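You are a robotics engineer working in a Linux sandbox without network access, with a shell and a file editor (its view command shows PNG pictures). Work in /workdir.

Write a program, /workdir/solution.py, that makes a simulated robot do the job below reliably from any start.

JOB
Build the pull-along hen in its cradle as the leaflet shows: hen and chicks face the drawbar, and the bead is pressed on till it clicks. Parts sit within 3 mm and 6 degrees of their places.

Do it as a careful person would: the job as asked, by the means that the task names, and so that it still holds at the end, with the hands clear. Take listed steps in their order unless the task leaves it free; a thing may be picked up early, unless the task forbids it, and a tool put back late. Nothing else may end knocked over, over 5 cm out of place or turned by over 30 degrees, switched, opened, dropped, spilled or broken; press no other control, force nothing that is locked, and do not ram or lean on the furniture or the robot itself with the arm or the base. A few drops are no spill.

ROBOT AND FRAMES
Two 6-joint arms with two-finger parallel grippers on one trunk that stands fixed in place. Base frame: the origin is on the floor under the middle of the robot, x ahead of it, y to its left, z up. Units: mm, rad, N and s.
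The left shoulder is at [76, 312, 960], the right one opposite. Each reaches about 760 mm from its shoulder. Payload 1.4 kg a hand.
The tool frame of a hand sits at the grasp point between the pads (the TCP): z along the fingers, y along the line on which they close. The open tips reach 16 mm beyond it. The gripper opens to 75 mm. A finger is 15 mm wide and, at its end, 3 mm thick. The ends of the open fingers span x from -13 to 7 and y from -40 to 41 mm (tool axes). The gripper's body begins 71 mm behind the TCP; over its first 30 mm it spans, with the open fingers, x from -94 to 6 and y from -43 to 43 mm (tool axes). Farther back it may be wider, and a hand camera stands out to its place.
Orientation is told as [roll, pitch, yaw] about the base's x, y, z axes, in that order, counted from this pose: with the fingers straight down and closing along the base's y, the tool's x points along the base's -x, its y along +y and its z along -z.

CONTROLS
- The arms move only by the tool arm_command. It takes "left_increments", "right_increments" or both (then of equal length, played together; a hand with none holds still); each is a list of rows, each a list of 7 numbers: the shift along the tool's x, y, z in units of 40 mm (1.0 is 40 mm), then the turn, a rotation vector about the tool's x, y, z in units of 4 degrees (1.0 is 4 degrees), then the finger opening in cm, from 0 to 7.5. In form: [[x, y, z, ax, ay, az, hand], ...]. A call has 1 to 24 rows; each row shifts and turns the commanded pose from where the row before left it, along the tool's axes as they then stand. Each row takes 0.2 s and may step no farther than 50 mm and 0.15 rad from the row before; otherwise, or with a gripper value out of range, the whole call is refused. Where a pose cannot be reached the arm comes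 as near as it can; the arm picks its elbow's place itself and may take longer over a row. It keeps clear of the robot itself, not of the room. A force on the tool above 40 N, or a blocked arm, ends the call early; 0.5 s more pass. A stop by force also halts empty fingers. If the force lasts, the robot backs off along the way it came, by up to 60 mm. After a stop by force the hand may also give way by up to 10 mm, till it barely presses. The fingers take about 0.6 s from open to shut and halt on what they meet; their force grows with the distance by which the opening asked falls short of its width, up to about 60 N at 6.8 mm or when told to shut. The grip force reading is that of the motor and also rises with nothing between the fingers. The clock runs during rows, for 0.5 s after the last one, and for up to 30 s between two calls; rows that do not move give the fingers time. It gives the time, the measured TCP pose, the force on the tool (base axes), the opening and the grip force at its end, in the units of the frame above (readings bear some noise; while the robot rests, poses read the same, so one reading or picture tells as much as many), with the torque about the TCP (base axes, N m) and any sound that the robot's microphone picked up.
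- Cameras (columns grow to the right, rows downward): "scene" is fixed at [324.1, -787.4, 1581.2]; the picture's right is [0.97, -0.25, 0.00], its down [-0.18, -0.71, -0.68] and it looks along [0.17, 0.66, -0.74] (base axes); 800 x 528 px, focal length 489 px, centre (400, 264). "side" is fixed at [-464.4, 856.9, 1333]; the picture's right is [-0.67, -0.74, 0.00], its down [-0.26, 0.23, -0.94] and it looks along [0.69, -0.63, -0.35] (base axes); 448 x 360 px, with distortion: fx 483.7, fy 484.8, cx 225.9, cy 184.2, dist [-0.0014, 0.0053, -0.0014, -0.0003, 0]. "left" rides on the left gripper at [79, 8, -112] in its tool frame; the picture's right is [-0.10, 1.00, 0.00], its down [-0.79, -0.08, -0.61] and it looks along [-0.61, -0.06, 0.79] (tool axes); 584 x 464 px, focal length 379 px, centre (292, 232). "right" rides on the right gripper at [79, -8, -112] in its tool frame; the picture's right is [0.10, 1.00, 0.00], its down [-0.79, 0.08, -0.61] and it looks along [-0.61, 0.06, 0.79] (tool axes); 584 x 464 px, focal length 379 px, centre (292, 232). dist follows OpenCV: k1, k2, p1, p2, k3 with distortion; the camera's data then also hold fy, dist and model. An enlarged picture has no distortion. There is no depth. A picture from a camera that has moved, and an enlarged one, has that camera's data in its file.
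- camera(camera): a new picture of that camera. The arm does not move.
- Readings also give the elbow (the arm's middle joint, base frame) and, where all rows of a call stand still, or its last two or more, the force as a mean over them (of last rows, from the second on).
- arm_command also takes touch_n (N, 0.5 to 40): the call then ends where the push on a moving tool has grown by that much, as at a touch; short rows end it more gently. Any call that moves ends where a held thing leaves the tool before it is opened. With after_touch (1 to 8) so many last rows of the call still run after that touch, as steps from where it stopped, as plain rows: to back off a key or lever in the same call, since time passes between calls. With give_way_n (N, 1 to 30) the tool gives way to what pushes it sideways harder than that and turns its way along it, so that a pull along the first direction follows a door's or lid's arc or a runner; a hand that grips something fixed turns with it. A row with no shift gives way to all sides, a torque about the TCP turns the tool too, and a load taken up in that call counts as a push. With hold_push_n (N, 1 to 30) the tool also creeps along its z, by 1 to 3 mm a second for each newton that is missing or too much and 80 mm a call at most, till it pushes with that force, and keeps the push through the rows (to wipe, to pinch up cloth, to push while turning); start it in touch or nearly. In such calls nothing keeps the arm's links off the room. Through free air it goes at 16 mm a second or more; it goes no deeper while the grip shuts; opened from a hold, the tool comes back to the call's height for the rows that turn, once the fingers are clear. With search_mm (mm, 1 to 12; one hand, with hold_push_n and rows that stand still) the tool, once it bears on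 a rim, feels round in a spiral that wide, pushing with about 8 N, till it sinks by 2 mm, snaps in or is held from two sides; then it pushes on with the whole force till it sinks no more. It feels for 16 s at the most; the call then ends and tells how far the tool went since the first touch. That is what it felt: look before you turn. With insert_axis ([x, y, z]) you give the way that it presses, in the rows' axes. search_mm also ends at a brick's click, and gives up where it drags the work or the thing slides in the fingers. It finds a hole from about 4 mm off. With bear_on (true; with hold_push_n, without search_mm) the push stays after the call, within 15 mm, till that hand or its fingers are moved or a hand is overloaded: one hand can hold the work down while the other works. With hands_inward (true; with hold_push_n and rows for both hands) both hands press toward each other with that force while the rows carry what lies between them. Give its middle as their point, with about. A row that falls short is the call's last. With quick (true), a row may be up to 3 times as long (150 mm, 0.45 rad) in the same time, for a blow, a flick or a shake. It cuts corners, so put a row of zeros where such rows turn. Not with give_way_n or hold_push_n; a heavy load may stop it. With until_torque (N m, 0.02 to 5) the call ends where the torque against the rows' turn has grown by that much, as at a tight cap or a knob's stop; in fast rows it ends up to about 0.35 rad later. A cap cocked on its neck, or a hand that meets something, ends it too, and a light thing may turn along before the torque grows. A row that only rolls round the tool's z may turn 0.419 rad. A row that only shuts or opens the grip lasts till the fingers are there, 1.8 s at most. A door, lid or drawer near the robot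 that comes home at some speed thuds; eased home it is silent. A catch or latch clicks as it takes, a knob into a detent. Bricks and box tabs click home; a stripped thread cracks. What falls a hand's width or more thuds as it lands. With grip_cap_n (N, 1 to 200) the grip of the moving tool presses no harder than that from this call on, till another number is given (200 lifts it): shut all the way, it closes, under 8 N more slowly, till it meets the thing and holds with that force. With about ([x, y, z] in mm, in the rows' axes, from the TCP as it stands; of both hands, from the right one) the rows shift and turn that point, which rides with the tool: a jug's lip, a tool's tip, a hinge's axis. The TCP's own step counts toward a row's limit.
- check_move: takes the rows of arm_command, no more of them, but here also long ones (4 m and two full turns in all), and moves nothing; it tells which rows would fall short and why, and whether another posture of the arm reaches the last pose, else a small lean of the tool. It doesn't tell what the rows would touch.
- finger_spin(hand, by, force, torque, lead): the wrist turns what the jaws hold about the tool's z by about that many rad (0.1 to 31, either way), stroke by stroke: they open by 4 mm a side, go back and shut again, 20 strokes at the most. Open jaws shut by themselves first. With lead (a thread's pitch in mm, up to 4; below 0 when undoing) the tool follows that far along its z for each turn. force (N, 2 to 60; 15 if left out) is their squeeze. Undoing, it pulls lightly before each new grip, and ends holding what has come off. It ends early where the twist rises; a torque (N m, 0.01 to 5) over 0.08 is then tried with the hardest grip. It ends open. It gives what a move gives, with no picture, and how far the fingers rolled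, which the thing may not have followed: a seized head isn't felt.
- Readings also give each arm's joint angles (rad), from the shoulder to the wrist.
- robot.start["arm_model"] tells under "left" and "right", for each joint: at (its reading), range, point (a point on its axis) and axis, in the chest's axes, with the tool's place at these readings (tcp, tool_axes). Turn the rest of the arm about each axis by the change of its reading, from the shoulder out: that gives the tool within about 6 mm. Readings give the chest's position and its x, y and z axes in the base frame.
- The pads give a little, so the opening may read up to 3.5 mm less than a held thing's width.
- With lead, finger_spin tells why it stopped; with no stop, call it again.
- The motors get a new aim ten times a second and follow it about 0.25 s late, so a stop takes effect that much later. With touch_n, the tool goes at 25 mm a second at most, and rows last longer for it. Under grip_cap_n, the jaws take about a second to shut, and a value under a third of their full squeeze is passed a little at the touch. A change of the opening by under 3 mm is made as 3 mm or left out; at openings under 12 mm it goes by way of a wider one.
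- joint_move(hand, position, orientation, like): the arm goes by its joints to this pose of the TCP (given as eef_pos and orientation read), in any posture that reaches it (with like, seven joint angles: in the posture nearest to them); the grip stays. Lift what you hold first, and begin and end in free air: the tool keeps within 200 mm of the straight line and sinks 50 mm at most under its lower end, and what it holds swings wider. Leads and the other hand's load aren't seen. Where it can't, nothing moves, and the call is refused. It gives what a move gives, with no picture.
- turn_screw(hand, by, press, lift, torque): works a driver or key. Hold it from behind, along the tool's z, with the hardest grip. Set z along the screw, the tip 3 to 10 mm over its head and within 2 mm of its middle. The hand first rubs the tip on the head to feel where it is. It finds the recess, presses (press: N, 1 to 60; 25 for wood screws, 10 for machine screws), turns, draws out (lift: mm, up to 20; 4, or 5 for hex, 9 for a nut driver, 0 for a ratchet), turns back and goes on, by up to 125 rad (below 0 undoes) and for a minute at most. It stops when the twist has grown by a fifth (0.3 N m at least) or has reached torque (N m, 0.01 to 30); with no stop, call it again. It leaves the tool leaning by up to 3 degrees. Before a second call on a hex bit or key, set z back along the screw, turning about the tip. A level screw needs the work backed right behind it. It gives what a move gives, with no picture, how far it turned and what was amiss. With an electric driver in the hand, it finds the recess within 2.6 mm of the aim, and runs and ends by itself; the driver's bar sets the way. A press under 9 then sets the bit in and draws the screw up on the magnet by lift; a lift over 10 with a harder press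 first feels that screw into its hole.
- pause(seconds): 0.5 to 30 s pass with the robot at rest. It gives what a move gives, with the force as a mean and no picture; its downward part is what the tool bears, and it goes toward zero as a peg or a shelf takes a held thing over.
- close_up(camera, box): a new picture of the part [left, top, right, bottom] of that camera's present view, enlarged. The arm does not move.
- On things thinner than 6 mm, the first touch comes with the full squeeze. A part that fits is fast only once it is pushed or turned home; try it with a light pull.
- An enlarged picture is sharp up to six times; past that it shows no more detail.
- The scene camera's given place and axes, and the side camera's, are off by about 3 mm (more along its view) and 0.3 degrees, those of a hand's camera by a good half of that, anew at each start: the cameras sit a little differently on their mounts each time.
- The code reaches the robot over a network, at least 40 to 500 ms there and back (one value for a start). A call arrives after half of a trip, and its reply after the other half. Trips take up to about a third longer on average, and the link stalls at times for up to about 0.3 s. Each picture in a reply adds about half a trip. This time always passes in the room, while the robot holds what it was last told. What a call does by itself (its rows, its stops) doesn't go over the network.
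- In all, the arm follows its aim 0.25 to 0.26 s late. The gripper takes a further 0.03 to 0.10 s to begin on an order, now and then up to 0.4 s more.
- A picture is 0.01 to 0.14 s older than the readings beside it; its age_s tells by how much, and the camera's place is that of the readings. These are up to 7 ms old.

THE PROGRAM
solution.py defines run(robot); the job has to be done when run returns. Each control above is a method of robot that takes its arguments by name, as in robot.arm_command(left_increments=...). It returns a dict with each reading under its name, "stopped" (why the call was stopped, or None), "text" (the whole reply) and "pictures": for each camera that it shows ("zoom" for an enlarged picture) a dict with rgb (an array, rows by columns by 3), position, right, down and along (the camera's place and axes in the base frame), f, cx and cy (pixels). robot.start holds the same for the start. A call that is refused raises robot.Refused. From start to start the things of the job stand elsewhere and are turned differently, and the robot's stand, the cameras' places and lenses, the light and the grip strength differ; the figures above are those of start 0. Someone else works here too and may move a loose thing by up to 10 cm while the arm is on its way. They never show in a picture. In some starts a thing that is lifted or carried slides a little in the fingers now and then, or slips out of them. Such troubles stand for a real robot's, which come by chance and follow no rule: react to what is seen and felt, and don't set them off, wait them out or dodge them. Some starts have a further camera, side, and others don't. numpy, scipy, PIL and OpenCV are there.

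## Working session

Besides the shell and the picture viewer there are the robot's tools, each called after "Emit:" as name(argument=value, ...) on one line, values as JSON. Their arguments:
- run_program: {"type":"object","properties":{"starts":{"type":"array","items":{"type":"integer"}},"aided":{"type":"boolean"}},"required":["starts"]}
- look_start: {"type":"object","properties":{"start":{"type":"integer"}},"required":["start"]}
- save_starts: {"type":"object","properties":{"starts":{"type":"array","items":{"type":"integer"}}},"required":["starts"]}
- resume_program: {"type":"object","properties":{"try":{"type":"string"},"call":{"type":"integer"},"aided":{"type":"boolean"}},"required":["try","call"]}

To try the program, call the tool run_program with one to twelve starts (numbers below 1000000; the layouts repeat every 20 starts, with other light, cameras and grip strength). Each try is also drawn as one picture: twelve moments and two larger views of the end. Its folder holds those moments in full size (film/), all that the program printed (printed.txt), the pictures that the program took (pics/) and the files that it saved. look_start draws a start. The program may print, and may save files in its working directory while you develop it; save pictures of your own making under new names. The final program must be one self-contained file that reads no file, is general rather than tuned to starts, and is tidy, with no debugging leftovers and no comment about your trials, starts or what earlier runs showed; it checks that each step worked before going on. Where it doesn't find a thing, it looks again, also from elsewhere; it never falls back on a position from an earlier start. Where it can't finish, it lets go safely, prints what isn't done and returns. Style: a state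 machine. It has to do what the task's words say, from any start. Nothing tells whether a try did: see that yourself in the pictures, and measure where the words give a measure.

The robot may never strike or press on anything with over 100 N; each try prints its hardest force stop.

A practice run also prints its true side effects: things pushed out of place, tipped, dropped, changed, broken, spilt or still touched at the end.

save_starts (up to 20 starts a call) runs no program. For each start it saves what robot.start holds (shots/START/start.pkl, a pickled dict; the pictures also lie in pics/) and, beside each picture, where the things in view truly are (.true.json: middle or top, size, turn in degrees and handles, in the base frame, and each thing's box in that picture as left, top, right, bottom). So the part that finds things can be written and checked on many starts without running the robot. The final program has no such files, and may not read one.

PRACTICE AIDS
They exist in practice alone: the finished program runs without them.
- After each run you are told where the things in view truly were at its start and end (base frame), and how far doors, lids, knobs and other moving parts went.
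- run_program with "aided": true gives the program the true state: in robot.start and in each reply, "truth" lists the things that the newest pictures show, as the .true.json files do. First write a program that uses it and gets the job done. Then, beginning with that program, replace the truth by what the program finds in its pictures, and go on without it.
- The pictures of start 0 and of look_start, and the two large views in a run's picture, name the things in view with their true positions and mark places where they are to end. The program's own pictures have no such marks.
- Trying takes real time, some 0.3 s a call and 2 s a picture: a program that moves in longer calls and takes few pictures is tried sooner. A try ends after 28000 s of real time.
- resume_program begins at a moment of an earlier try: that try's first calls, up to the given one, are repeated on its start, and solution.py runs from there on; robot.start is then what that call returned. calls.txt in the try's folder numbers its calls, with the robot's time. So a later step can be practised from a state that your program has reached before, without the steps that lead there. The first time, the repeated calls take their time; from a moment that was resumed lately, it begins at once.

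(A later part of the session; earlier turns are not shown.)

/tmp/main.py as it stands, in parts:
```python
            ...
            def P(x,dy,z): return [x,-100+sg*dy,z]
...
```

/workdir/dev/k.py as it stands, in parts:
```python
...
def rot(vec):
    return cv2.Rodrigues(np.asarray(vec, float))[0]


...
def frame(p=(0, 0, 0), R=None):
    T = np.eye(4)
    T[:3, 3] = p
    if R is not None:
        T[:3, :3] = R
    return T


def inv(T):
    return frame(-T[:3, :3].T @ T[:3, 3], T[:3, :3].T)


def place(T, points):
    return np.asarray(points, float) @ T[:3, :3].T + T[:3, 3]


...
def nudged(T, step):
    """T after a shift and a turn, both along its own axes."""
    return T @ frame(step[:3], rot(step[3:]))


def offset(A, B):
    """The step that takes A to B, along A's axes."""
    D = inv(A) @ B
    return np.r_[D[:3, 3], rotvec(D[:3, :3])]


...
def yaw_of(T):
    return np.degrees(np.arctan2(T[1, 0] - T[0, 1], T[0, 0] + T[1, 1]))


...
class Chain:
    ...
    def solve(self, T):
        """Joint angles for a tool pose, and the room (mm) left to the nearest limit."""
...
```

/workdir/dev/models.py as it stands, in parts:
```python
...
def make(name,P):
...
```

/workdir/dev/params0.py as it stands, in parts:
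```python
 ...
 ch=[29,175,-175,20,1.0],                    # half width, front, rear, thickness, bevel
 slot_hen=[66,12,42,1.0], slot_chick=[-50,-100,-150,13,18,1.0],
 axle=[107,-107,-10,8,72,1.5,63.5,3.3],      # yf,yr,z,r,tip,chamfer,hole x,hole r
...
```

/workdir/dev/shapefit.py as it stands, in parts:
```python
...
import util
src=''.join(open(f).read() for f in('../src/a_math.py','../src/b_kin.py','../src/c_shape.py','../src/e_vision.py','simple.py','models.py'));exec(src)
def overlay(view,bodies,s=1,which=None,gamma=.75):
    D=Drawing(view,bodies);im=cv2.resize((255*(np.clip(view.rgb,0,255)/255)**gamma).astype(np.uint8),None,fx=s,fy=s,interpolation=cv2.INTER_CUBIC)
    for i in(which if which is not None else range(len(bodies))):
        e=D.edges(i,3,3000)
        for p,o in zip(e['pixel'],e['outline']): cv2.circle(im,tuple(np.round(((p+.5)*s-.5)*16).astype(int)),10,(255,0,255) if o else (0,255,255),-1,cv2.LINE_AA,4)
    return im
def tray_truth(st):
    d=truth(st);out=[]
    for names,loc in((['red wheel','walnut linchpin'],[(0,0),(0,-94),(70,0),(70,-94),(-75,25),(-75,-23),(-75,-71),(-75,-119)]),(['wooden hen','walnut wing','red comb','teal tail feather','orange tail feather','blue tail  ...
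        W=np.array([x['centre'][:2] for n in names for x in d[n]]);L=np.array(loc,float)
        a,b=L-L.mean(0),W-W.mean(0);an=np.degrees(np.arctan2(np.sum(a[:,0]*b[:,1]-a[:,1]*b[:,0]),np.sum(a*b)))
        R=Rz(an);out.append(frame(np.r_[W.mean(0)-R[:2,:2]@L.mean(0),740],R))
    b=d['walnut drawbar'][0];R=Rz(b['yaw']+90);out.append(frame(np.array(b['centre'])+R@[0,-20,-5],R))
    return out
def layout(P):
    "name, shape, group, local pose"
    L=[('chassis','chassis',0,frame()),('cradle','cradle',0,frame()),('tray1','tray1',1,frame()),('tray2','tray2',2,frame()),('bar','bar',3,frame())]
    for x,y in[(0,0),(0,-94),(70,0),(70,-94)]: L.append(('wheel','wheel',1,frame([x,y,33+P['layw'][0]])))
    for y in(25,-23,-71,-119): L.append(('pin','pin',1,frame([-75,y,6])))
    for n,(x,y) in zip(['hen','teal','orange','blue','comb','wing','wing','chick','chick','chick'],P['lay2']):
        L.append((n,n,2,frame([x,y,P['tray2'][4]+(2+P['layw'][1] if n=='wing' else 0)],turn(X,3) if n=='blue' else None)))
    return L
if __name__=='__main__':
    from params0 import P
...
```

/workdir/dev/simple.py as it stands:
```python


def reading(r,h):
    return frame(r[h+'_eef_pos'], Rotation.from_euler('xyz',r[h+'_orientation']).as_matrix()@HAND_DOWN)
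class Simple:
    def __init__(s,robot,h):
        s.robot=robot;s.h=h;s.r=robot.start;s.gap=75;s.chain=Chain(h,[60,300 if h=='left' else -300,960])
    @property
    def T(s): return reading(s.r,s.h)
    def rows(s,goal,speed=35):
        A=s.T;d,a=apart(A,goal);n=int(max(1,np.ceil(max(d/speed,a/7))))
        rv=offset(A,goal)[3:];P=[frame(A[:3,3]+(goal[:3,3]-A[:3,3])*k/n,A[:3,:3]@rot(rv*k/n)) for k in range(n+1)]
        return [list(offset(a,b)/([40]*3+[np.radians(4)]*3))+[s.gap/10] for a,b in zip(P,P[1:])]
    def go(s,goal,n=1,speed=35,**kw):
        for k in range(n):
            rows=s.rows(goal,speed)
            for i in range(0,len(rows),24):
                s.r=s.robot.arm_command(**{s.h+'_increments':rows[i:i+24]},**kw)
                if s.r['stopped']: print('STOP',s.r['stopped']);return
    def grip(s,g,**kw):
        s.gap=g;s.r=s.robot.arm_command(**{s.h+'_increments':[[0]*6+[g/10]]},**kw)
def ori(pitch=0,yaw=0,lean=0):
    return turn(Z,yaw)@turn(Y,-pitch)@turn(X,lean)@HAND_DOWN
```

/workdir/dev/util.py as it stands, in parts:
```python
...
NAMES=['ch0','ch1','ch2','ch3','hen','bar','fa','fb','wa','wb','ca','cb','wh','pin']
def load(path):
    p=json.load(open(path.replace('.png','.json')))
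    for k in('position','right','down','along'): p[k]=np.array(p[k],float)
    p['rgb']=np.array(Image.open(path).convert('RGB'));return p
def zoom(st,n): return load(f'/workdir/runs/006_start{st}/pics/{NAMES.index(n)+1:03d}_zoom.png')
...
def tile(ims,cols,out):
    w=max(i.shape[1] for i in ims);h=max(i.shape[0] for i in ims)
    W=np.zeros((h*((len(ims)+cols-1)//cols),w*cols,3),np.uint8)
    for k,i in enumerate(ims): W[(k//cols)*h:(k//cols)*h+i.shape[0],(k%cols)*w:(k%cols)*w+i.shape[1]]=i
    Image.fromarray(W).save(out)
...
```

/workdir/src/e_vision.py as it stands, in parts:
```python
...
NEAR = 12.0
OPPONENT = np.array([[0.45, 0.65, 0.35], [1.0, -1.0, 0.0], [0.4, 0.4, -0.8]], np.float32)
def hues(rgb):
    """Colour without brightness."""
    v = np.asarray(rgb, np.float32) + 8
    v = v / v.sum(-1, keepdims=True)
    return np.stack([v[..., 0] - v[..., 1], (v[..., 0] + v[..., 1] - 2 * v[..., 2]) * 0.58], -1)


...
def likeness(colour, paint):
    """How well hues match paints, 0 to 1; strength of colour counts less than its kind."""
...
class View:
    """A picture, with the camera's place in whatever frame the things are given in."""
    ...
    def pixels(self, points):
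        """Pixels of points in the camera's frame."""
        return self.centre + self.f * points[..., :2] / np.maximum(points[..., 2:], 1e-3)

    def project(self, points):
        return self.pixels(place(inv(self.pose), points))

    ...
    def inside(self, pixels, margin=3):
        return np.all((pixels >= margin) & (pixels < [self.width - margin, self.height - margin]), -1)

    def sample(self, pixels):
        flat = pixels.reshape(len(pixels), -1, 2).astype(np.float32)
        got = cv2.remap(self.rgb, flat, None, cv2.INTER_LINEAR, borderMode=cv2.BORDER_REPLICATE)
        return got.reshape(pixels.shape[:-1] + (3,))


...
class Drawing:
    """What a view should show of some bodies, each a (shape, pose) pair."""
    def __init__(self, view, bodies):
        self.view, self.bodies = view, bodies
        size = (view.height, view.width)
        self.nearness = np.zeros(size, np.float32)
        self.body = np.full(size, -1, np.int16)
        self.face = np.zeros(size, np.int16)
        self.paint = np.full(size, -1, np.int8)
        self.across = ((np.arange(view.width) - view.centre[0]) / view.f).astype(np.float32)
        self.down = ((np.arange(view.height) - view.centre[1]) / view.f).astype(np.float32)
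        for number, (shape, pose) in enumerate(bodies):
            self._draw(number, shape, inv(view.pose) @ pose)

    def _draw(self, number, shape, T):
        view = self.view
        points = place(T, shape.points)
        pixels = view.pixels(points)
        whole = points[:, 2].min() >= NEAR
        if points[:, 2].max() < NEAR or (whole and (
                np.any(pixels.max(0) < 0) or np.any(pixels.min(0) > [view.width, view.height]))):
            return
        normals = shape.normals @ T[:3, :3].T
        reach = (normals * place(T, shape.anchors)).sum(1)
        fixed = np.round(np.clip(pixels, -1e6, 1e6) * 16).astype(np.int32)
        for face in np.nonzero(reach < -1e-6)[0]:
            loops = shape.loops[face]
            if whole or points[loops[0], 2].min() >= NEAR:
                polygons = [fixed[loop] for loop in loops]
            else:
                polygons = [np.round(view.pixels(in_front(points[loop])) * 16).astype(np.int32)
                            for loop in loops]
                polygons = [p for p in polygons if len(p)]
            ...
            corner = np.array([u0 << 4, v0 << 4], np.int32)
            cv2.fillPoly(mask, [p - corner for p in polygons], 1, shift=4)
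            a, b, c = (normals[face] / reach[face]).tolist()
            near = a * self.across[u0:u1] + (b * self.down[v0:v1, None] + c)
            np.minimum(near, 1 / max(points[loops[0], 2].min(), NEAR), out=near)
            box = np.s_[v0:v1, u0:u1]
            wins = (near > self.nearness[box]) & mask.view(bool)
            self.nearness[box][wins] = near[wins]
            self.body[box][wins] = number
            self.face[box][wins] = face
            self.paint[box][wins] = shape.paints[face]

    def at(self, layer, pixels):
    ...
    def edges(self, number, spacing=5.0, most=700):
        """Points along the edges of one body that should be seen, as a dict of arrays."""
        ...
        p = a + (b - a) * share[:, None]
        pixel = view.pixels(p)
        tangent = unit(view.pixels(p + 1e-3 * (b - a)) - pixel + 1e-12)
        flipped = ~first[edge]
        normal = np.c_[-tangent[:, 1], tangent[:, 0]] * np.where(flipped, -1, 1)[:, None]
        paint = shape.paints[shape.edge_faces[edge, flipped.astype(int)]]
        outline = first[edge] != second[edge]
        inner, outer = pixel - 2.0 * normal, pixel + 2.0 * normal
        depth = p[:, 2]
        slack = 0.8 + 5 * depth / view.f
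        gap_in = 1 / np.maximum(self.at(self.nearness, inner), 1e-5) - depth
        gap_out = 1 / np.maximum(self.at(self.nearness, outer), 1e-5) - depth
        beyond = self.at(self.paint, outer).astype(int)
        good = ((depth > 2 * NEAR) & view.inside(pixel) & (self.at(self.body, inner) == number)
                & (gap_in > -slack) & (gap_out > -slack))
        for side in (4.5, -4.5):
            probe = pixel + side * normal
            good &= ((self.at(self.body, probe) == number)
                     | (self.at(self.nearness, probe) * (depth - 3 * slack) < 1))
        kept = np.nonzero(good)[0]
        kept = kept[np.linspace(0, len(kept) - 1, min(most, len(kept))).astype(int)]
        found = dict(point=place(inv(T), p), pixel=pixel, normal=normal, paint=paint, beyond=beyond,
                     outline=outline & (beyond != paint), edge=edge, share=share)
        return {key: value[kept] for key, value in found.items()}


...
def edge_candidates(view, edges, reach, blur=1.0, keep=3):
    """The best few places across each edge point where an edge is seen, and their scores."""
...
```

View /tmp/a.png

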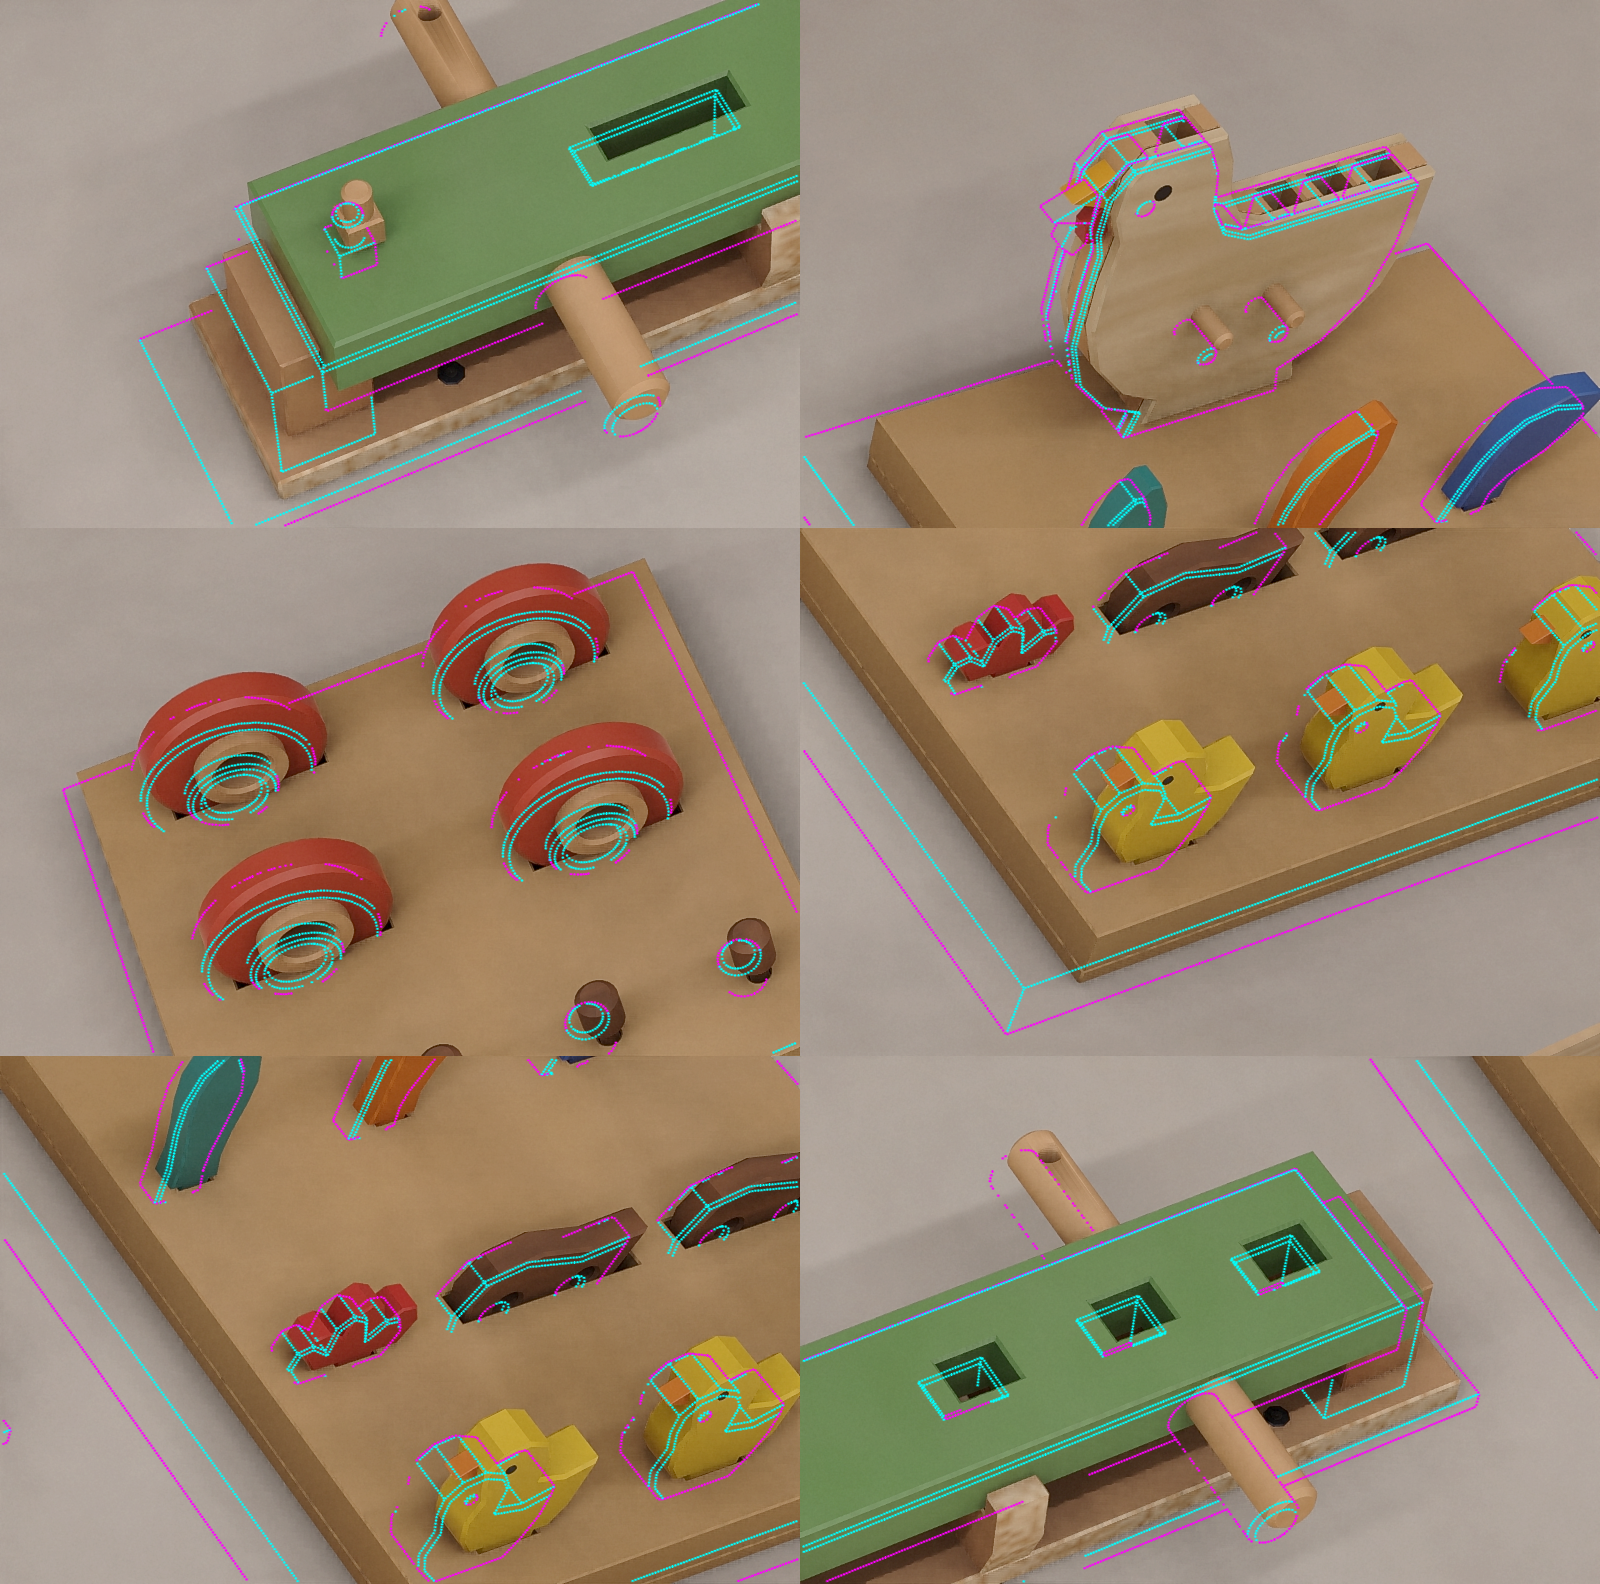

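```bash
cd /workdir; python3 - <<'E'
s=open('src/e_vision.py').read()
s=s.replace('''        self.body = np.full(size, -1, np.int16)
        self.face = np.zeros(size, np.int16)
        self.paint = np.full(size, -1, np.int8)
''','''        self.face = np.zeros(size, np.int32)
        self.planes, self.owners, self.paints = [np.array([[0, 0, -1, -1e9]])], [[-1]], [[-1]]
''')
s=s.replace('''            self._draw(number, shape, inv(view.pose) @ pose)
''','''            self._draw(number, shape, inv(view.pose) @ pose)
        self.planes = np.vstack(self.planes)
        self.body = np.concatenate(self.owners)[self.face]
        self.paint = np.concatenate(self.paints)[self.face]
''')
s=s.replace('''        fixed = np.round(np.clip''','''        first = sum(len(planes) for planes in self.planes)
        self.planes.append(np.c_[normals, reach])
        self.owners.append(np.full(len(reach), number))
        self.paints.append(shape.paints)
        fixed = np.round(np.clip''')
s=s.replace('''            self.body[box][wins] = number
            self.face[box][wins] = face
            self.paint[box][wins] = shape.paints[face]
''','''            self.face[box][wins] = first + face
''')
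a=s.index('        depth = p[:, 2]\n');b=s.index('        kept = np.nonzero(good)')
s=s[:a]+'''        beyond = self.at(self.paint, outer)
        good = (p[:, 2] > 2 * NEAR) & view.inside(pixel) & (self.at(self.body, inner) == number)
        for side in (-4.5, -1.5, 1.5, 4.5):
            probe = pixel + side * normal
            plane = self.planes[self.at(self.face, probe)]
            clear = (plane[:, :3] * p).sum(1) - plane[:, 3] > -0.15 - (abs(side) + 1) * p[:, 2] / view.f
            good &= clear | ((abs(side) > 2) & (self.at(self.body, probe) == number))
'''+s[b:]
s+='''

def best_shift(view, edges, reach, stride=2.0, blur=1.5):
    """The shift in the picture that lays an outline best on what is seen, and its score."""
    chosen = np.nonzero(edges["outline"])[0]
    chosen = chosen[np.linspace(0, len(chosen) - 1, min(160, len(chosen))).astype(int)]
    if len(chosen) < 6:
        return np.zeros(2), 0.0
    steps = np.arange(-int(reach / stride), int(reach / stride) + 1) * stride
    shifts = np.stack(np.meshgrid(steps, steps), -1).reshape(-1, 2)
    shifts = shifts[np.linalg.norm(shifts, axis=1) <= reach]
    at = edges["pixel"][chosen, None] + shifts
    across = max(2.0, stride) * edges["normal"][chosen, None]
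    inner, outer = view.sample(at - across), view.sample(at + across)
    paint = edges["paint"][chosen, None]
    contrast = np.linalg.norm((inner - outer) @ OPPONENT.T, axis=2) / (inner.mean(2) * 0.15 + 10)
    within, without = likeness(hues(inner), paint), likeness(hues(outer), paint)
    score = np.tanh(contrast) * (0.08 + within) * (0.45 + np.maximum(within - without, 0))
    total = score.mean(0) * (1 - 0.2 * (shifts ** 2).sum(1) / reach ** 2)
    return shifts[total.argmax()], total.max()


def motion_rows(view, T, edges):
    """How each edge point moves across its edge (px) with a small step of the body's frame T."""
    C = inv(view.pose) @ T
    p = place(C, edges["point"])
    pull = np.c_[edges["normal"], -(edges["normal"] * p[:, :2]).sum(1) / p[:, 2]] * view.f / p[:, 2:]
    pull = pull @ C[:3, :3]
    moved = ((view.pixels(p) - edges["pixel"]) * edges["normal"]).sum(1)
    return np.c_[pull, np.cross(edges["point"], pull)], moved


def match(where, score, moved, width):
    """Each edge point's miss (px) to its likeliest candidate, and that match's weight."""
    miss = where - moved[:, None]
    merit = score / (1 + (miss / width) ** 2) ** 2
    best = merit.argmax(1)[:, None]
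    return np.take_along_axis(miss, best, 1)[:, 0], np.take_along_axis(merit, best, 1)[:, 0]
'''
open('src/e_vision.py','w').write(s)
E
cd dev; cat > shapeopt.py <<'E'
from shapefit import *
import os,scipy.sparse as sp
def balance_of(st):
    p=load(f'/workdir/shots/{st}/pics/000_scene.png');v=View(p)
    c=v.sample(v.project(np.array([[x,y,740.] for x in range(400,800,25) for y in range(-300,120,25)]))[None])[0]
    h=np.linalg.norm(hues(c),axis=1);c=c[(c.mean(1)>np.percentile(c.mean(1),50))];m=np.median(c,0);return m.mean()/m*[1.03,1,.97]
DEP={'chassis':['ch','slot_hen','slot_chick','axle','post'],'cradle':['cradle'],'wheel':['wheel'],'pin':['pin'],'bar':['bar','barh'],'teal':['teal'],'orange':['orange'],'blue':['blue'],'comb':['comb'],'chick':['chick','chickx'],'wing':['wing','wingx'],'hen':['hen','henx','sock','beak','wattle'],'tray1':['tray1'],'tray2':['tray2'],'bead':['bead']}
def save(P,f='params.pkl'): pickle.dump(P,open(f,'wb'))
def optimise(P,views,cams,poses,bodies_of,sched,free,shape_sigma=1.5,P0=None):
    """views: list of (View, camkey, basepose); cams: key->[delta frame, sigma6]; poses: key->[T, T0, sigma6]; bodies_of(view idx,P)->list of (shape name, pose key, local T)"""
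    P0=P0 or {k:v.copy() for k,v in P.items()}
    cols={};n=0
    for k in free: cols['P',k]=n;n+=P[k].size
    for k in cams: cols['C',k]=n;n+=6
    for k in poses: cols['T',k]=n;n+=6
    for reach,blur,width in sched:
        names=set(b[0] for i in range(len(views)) for b in bodies_of(i,P));S={s:make(s,P) for s in names}
        dV={}
        for s in names:
            dV[s]=[]
            for k in DEP.get(s,[]):
                if k in free:
                    for j in range(P[k].size):
                        Q=dict(P);Q[k]=P[k].copy();Q[k].flat[j]+=.01;d=(make(s,Q).points-S[s].points)/.01
                        if np.abs(d).max()>1e-6: dV[s].append((cols['P',k]+j,d))
        Js=[];Ws=[];Ss=[];own=[]
        for i,(v,ck,base) in enumerate(views):
            v.pose=base@cams[ck][0];B=bodies_of(i,P);W=[(S[s],poses[k][0]@T) for s,k,T in B];D=Drawing(v,W)
            dL=[]
            for k in('lay2','layw'):
                if k in free:
                    for j in range(P[k].size):
                        Q=dict(P);Q[k]=P[k].copy();Q[k].flat[j]+=1;dL.append((cols['P',k]+j,[b[2][:3,3]-a[2][:3,3] for a,b in zip(B,bodies_of(i,Q))]))
            for b,(s,k,T) in enumerate(B):
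                e=D.edges(b,6,500)
                if len(e['pixel'])<3: continue
                if width>2.5:
                    e={kk:x[e['outline']] for kk,x in e.items()}
                    if len(e['pixel'])<3: continue
                wh,sc=edge_candidates(v,e,reach,blur);J=np.zeros((len(wh),n),np.float32)
                r,_=motion_rows(v,W[b][1],e);ab=S[s].edges[e['edge']]
                for c,d in dV[s]: J[:,c]=((d[ab[:,0]]*(1-e['share'][:,None])+d[ab[:,1]]*e['share'][:,None])*r[:,:3]).sum(1)
                for c,d in dL: J[:,c]=r[:,:3]@(T[:3,:3].T@d[b])
                J[:,cols['T',k]:cols['T',k]+6]=motion_rows(v,poses[k][0],dict(e,point=place(T,e['point'])))[0]
                J[:,cols['C',ck]:cols['C',ck]+6]=-motion_rows(v,v.pose,dict(e,point=place(inv(v.pose)@W[b][1],e['point'])))[0]
                Js.append(sp.csr_matrix(J));Ws.append(wh);Ss.append(sc);own+=[s]*len(wh)
        J=sp.vstack(Js).tocsr().astype(float);wh=np.vstack(Ws);sc=np.vstack(Ss);own=np.array(own)
        pri=np.zeros(n);r0=np.zeros(n)
        for k in free: c=cols['P',k];pri[c:c+P[k].size]=1/(shape_sigma*(5 if k in('cradle','tray1','tray2','lay2') else 1))**2;r0[c:c+P[k].size]=(P0[k]-P[k]).ravel()
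        for k,(d,s) in cams.items(): c=cols['C',k];pri[c:c+6]=1/np.array(s)**2;r0[c:c+6]=offset(d,frame())
        for k,(T,T0,s) in poses.items(): c=cols['T',k];pri[c:c+6]=1/np.array(s)**2;r0[c:c+6]=offset(T,T0)
        x=np.zeros(n)
        for wd in np.geomspace(max(width,reach*.6),width,6):
            m,w=match(wh,sc,J@x,wd);w=w/(.5*wd+.7)**2*.5
            H=(J.T@sp.diags(w)@J).toarray()+np.diag(pri);x=x+np.linalg.solve(H,J.T@(w*m)+pri*(r0-x))
        m,w=match(wh,sc,J@x,1.5)
        print(reach,width,' '.join(f'{s}:{np.mean((np.abs(m)<1)[own==s]):.2f}' for s in sorted(names) if (own==s).any()),flush=True)
        for k in free: c=cols['P',k];P[k]=P[k]+x[c:c+P[k].size].reshape(P[k].shape)
        for k in cams: c=cols['C',k];cams[k][0]=nudged(cams[k][0],x[c:c+6])
        for k in poses: c=cols['T',k];poses[k][0]=nudged(poses[k][0],x[c:c+6])
    return P
if __name__=='__main__':
    from params0 import P
    P['tray2'][:]=[-248,28,-115,100,22];P['cradle'][:2]=[34,197];P['tray1'][:]=[-97,93,-142,40,22];P['lay2'][7:,0]=-220;P['lay2'][7:,1]=[65,-7,-77]
    views=[];cams={};poses={};meta=[];r=np.radians
    S={n:make(n,P) for n in set(l[1] for l in layout(P))}
    for st in(2,7,11,15,5,13):
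        bal=balance_of(st);G=[frame([550,-100,796])]+tray_truth(st)
        for g,T in enumerate(G): poses[st,g]=[T,T,[[1,1,3,1e-4,1e-4,r(.3)],[.2,.2,.05,1e-4,1e-4,r(.15)],[.2,.2,.05,1e-4,1e-4,r(.15)],[.5,.5,.05,1e-4,1e-4,r(.5)]][g]]
        sh=[]
        for n in NAMES:
            v=View(zoom(st,n),balance=bal);views.append((v,st,v.pose.copy()));meta.append(st)
            if n in('fa','fb','wa','ca','cb','wh'):
                D=Drawing(v,[(S[s],G[g]@T) for _,s,g,T in layout(P)]);E=[D.edges(i) for i in range(5,len(D.bodies))];e={k:np.concatenate([x[k] for x in E]) for k in E[0]}
                sh.append(best_shift(v,e,45)[0]/v.f)
        a=np.median(sh,0);print(st,bal,a*1e3)
        cams[st]=[frame(R=rot([a[1],-a[0],0])),[3,3,5,r(.3),r(.3),r(.3)]]
    def bodies_of(i,P): return [(s,(meta[i],g),T) for _,s,g,T in layout(P)]
    P0={k:v.copy() for k,v in P.items()}
    optimise(P,views,cams,poses,bodies_of,[(20,2,6),(12,1.5,4)],['lay2','tray1','tray2'],P0=P0)
    optimise(P,views,cams,poses,bodies_of,[(16,1.5,4),(10,1.5,3),(6,1,2),(4,1,1.5),(3,1,1),(3,1,1)],[k for k in P if k!='bead'],P0=P0)
    save(P);pickle.dump((cams,poses),open('scenefit.pkl','wb'))
    for k,v in P.items(): print(k,np.round(v,1).tolist())
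    for st in cams: print(st,poses[st,0][0][:3,3],yaw_of(poses[st,0][0]),offset(frame(),cams[st][0])*[1,1,1,57,57,57])
    S={n:make(n,P) for n in set(l[1] for l in layout(P))};ims=[]
    for st,n in((2,'ch0'),(2,'hen'),(7,'wh'),(2,'ca'),(11,'fb'),(15,'ch3')):
        i=meta.index(st)+NAMES.index(n);v,ck,base=views[i];v.pose=base@cams[ck][0]
        ims.append(overlay(v,[(S[s],poses[k][0]@T) for s,k,T in bodies_of(i,P)]))
    tile(ims,2,'/tmp/a.png')
E
time python3 shapeopt.py
```

```text
2 [0.95 1.01 1.05] [ 3.93 -3.23]
7 [0.97 0.99 1.05] [-6.02  7.66]
11 [1.02 0.98 0.99] [-0.98  0.  ]
15 [0.94 1.   1.07] [-1.57 -2.83]
5 [0.97 0.99 1.05] [-0.92  1.39]Traceback (most recent call last):
  File "/workdir/dev/shapeopt.py", line 72, in <module>
    v=View(zoom(st,n),balance=bal);views.append((v,st,v.pose.copy()));meta.append(st)
           ~~~~^^^^^^
  File "/workdir/dev/util.py", line 9, in zoom
    def zoom(st,n): return load(f'/workdir/runs/006_start{st}/pics/{NAMES.index(n)+1:03d}_zoom.png')
                           ~~~~^^^^^^^^^^^^^^^^^^^^^^^^^^^^^^^^^^^^^^^^^^^^^^^^^^^^^^^^^^^^^^^^^^^^^
  File "/workdir/dev/util.py", line 6, in load
    p=json.load(open(path.replace('.png','.json')))
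                ~~~~^^^^^^^^^^^^^^^^^^^^^^^^^^^^^^
FileNotFoundError: [Errno 2] No such file or directory: '/workdir/runs/006_start13/pics/011_zoom.json'

real	0m5.301s
user	0m4.417s
sys	0m0.651s
```

View /tmp/a.png

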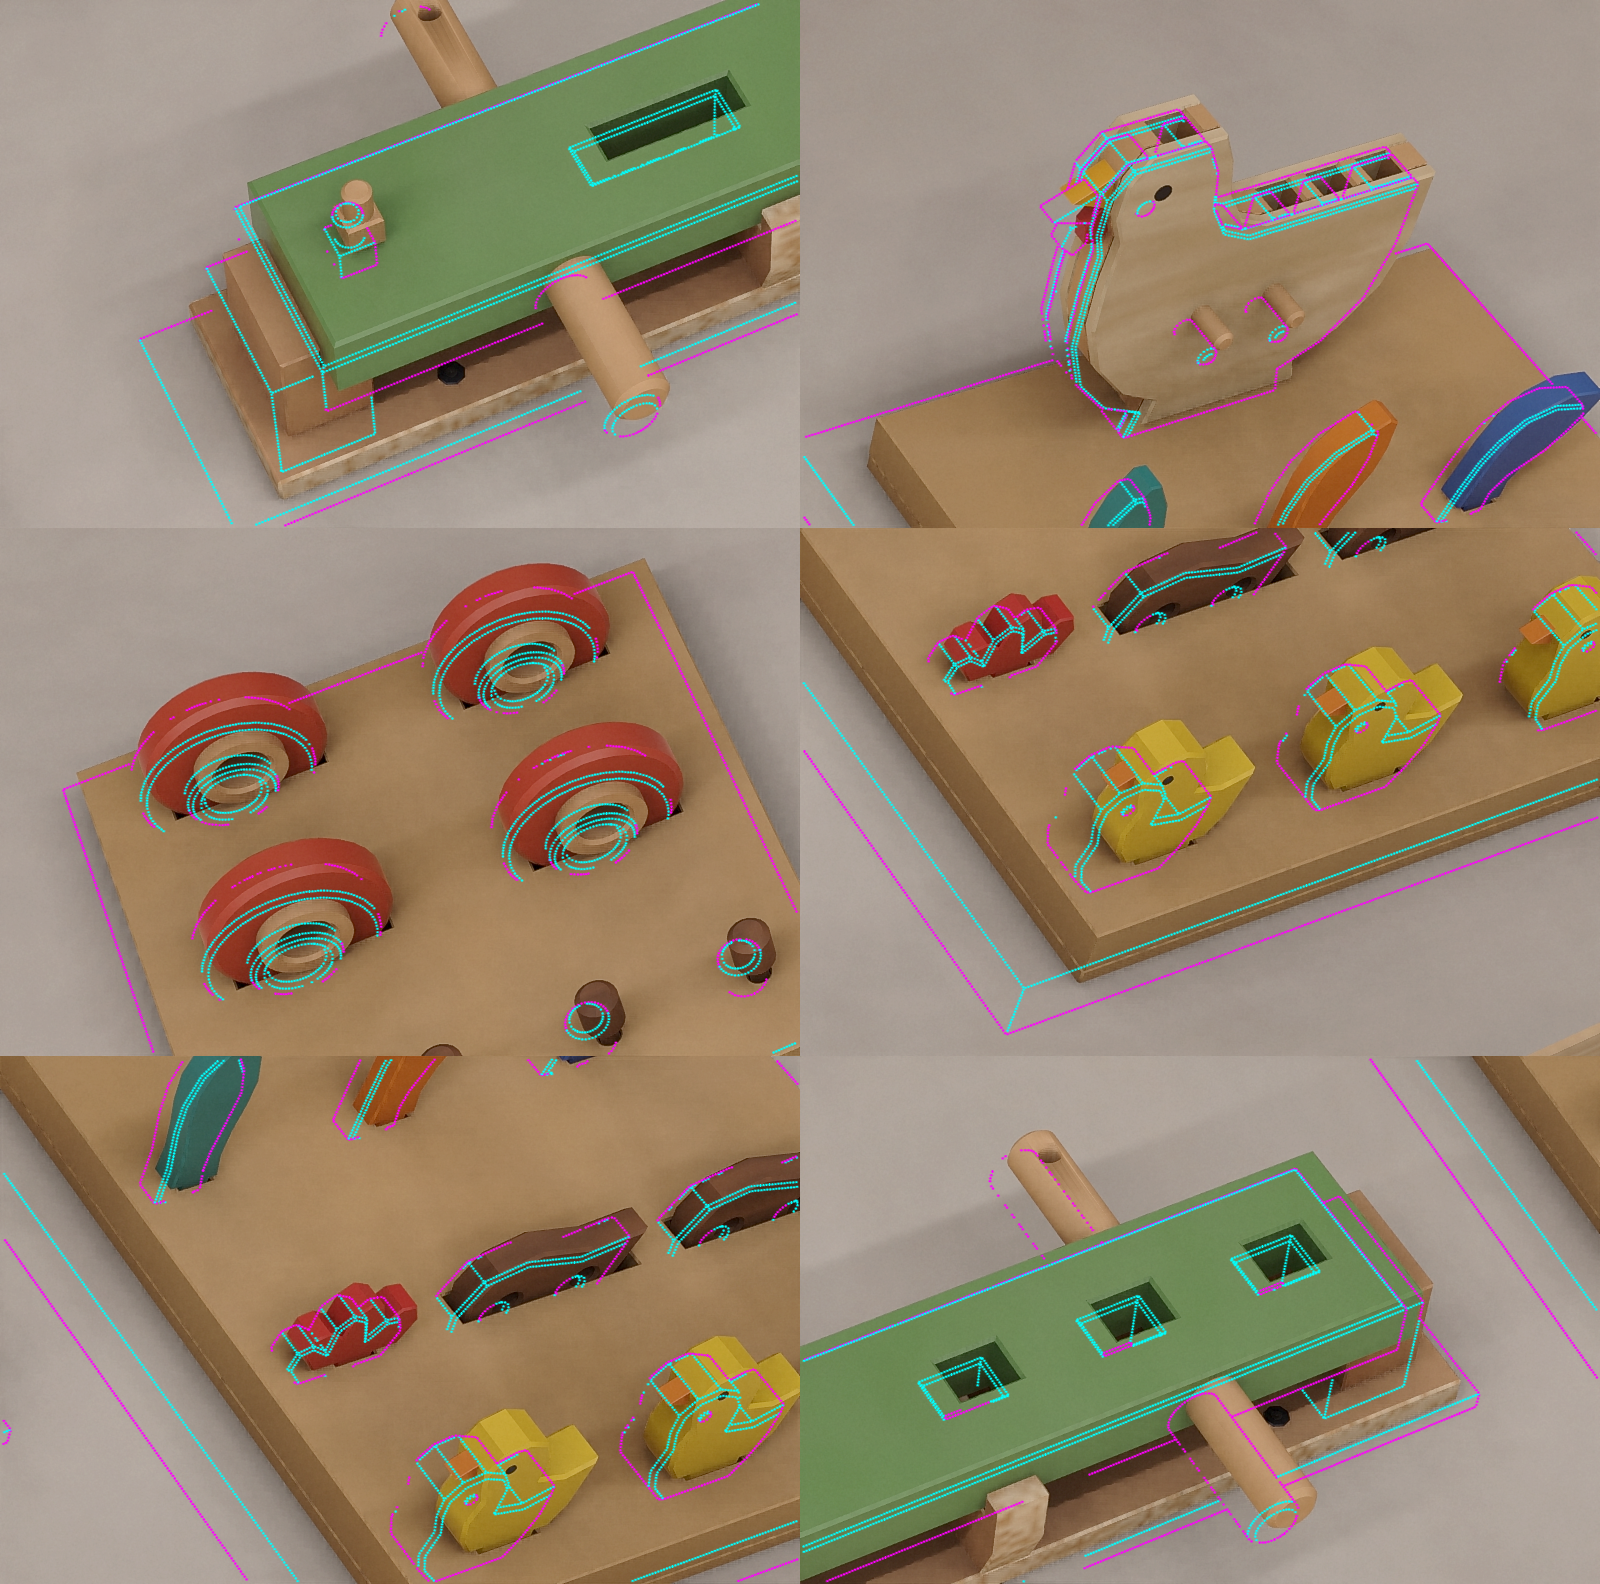

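```bash
cd /workdir/dev; sed -i "s|^def zoom(st,n).*|def zoom(st,n): return load(sorted(glob.glob(f'/workdir/runs/006_start{st}/pics/*_zoom.png'))[NAMES.index(n)])|" util.py; time python3 shapeopt.py
```

```text
2 [0.95 1.01 1.05] [ 3.93 -3.23]
7 [0.97 0.99 1.05] [-6.02  7.66]
11 [1.02 0.98 0.99] [-0.98  0.  ]
15 [0.94 1.   1.07] [-1.57 -2.83]
5 [0.97 0.99 1.05] [-0.92  1.39]
13 [0.95 0.99 1.08] [-2.05 -3.08]
20 6 bar:0.84 blue:0.59 chassis:0.45 chick:0.20 comb:0.83 cradle:0.13 hen:0.41 orange:0.87 pin:0.68 teal:0.76 tray1:0.59 tray2:0.95 wheel:0.61 wing:0.58
12 4 bar:0.88 blue:0.49 chassis:0.55 chick:0.32 comb:0.83 cradle:0.19 hen:0.53 orange:0.88 pin:0.90 teal:0.86 tray1:0.95 tray2:0.99 wheel:0.65 wing:0.76
16 4 bar:0.93 blue:0.85 chassis:0.86 chick:0.78 comb:0.96 cradle:0.86 hen:0.77 orange:0.96 pin:0.90 teal:0.92 tray1:0.98 tray2:0.99 wheel:0.88 wing:0.81
10 3 bar:0.93 blue:0.91 chassis:0.89 chick:0.81 comb:0.96 cradle:0.90 hen:0.85 orange:0.97 pin:0.93 teal:0.95 tray1:0.99 tray2:0.99 wheel:0.93 wing:0.87
6 2 bar:0.93 blue:0.78 chassis:0.89 chick:0.83 comb:0.83 cradle:0.86 hen:0.88 orange:0.81 pin:0.95 teal:0.74 tray1:0.96 tray2:0.98 wheel:0.94 wing:0.83
4 1.5 bar:0.94 blue:0.79 chassis:0.91 chick:0.86 comb:0.85 cradle:0.89 hen:0.89 orange:0.82 pin:0.96 teal:0.74 tray1:0.96 tray2:0.98 wheel:0.95 wing:0.84
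3 1 bar:0.93 blue:0.79 chassis:0.91 chick:0.86 comb:0.84 cradle:0.89 hen:0.89 orange:0.82 pin:0.96 teal:0.74 tray1:0.95 tray2:0.98 wheel:0.95 wing:0.85
3 1 bar:0.94 blue:0.79 chassis:0.91 chick:0.85 comb:0.84 cradle:0.89 hen:0.89 orange:0.82 pin:0.96 teal:0.75 tray1:0.95 tray2:0.98 wheel:0.95 wing:0.85
ch [29.0, 174.8, -174.8, 22.1, 1.0]
slot_hen [65.9, 13.5, 42.7, -0.0]
slot_chick [-50.0, -99.0, -147.9, 14.7, 18.5, 1.0]
axle [107.9, -107.9, -11.0, 8.0, 73.0, 1.8, 63.5, 3.3]
post [154.8, 10.0, 9.6, 4.0, 20.0, 1.0]
cradle [32.0, 194.8, -56.3, -48.6, 19.6, 186.8, 160.1, -14.0, 24.0, -62.0, 8.0, 38.0, -10.0]
wheel [28.0, 7.0, 2.0, 14.1, 12.0, -0.0, 8.5, 1.2]
pin [6.5, 18.5, 34.5, 2.0, 3.8, 1.2]
bar [[14.0, -15.0], [14.0, -16.0], [12.0, 42.1], [10.4, 48.1], [6.0, 52.5], [-0.0, 54.1]]
barh [8.8, 0.0, 10.9, -0.0, 42.1, 4.0, -0.0]
bead [[6.0, 0.0], [9.5, 3.0], [11.0, 7.5], [11.5, 12.0], [11.0, 16.5], [9.5, 21.0], [6.0, 24.0]]
teal [[7.4, 1.5], [7.0, 15.2], [8.5, 31.3], [8.3, 41.6], [4.3, 51.8], [-2.8, 60.7], [-6.8, 60.0], [-11.3, 49.7], [-12.9, 39.4], [-10.8, 28.0], [-8.2, 17.1], [-7.3, 9.1], [-8.0, 1.5]]
orange [[7.6, 1.5], [5.4, 16.9], [3.5, 32.0], [-0.4, 43.2], [-8.2, 51.7], [-19.5, 56.9], [-22.7, 54.5], [-22.5, 44.3], [-19.8, 34.2], [-13.8, 23.7], [-9.9, 16.0], [-8.2, 9.6], [-7.7, 1.5]]
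blue [[6.0, 1.5], [3.8, 12.7], [-0.0, 23.5], [-3.6, 30.9], [-10.6, 38.4], [-21.1, 41.9], [-32.4, 39.8], [-33.7, 36.1], [-29.7, 28.6], [-24.4, 22.4], [-14.0, 14.5], [-9.9, 8.0], [-9.0, 1.5]]
comb [[13.7, 1.0], [19.4, 9.6], [17.4, 15.6], [12.3, 16.7], [7.4, 12.6], [5.4, 20.6], [0.4, 23.7], [-4.6, 20.6], [-6.8, 12.7], [-11.6, 16.6], [-16.6, 15.6], [-18.6, 9.3], [-13.4, 1.0]]
chick [[9.6, 1.0], [17.6, 6.2], [19.0, 16.2], [15.9, 25.0], [18.2, 33.9], [18.7, 37.8], [14.4, 44.5], [6.8, 46.5], [-0.2, 42.9], [-3.0, 35.7], [-2.1, 26.7], [-10.8, 23.5], [-21.1, 26.6], [-19.0, 16.6], [-17.0, 8.3], [-11.7, 1.0]]
chickx [7.0, 1.0, 10.3, 37.1, 1.5]
wing [[28.3, -6.6], [29.3, 2.8], [22.2, 14.0], [8.1, 17.0], [-11.9, 11.0], [-28.8, 12.0], [-22.5, -4.0], [-11.7, -15.5], [5.3, -18.0], [20.3, -14.5]]
wingx [5.0, 1.0, 13.0, 2.1, -1.7]
hen [[27.5, 1.0], [26.1, 10.8], [40.1, 18.7], [51.9, 33.5], [57.9, 52.5], [57.9, 71.7], [55.8, 88.5], [59.7, 98.9], [59.0, 113.3], [52.9, 122.6], [26.9, 122.0], [21.8, 110.3], [18.7, 95.2], [11.7, 83.4], [1.5, 78.5], [-59.0, 78.0], [-58.3, 53.4], [-52.1, 33.4], [-40.0, 18.4], [-26.2, 10.5], [-28.3, 1.0]]
henx [10.4, 5.3, 0.8, 18.0, -8.0, 46.5, 3.5, 25.0, 1.2, 45.1, 105.0, 3.0]
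sock [38.0, -3.4, -20.8, -38.8, 10.8]
beak [[59.0, 112.5], [72.7, 105.3], [59.8, 99.7], [4.0, 0.0]]
wattle [[59.6, 98.7], [63.3, 97.5], [66.6, 89.6], [61.9, 84.5], [56.3, 88.2], [3.0, 0.0]]
tray1 [-105.0, 94.9, -142.0, 48.0, 16.9]
tray2 [-244.1, 25.8, -111.3, 98.6, 21.9]
lay2 [[0.8, -6.3], [-74.1, 77.5], [-74.1, 9.5], [-74.2, -57.4], [-149.1, 69.2], [-149.1, 3.4], [-149.1, -72.5], [-219.1, 64.6], [-219.1, -3.3], [-219.1, -71.3]]
layw [-0.5, 1.5, 0.0]
2 [550.1  -99.96 797.02] 0.03387865430382769 [-1.64  0.73  2.41 -0.23 -0.1  -0.41]
7 [ 550.4  -100.02  796.57] 0.022209668084488998 [-1.36  1.19  3.39  0.47  0.3   0.08]
11 [550.11 -99.79 797.11] 0.023071535042929015 [ 0.   -2.17 -3.29 -0.07  0.    0.1 ]
15 [ 550.28 -100.4   796.7 ] 0.0799258700432746 [ 1.63 -0.37 -0.84 -0.17 -0.02 -0.05]
5 [ 550.28 -100.55  796.21] 0.049195273512575986 [-0.41 -0.66  0.87  0.06  0.03 -0.06]
13 [ 550.3  -100.18  796.41] 0.009564891920022356 [ 0.73 -2.36 -4.52 -0.28  0.06 -0.14]
real	0m59.431s
user	0m58.175s
sys	0m0.672s
```

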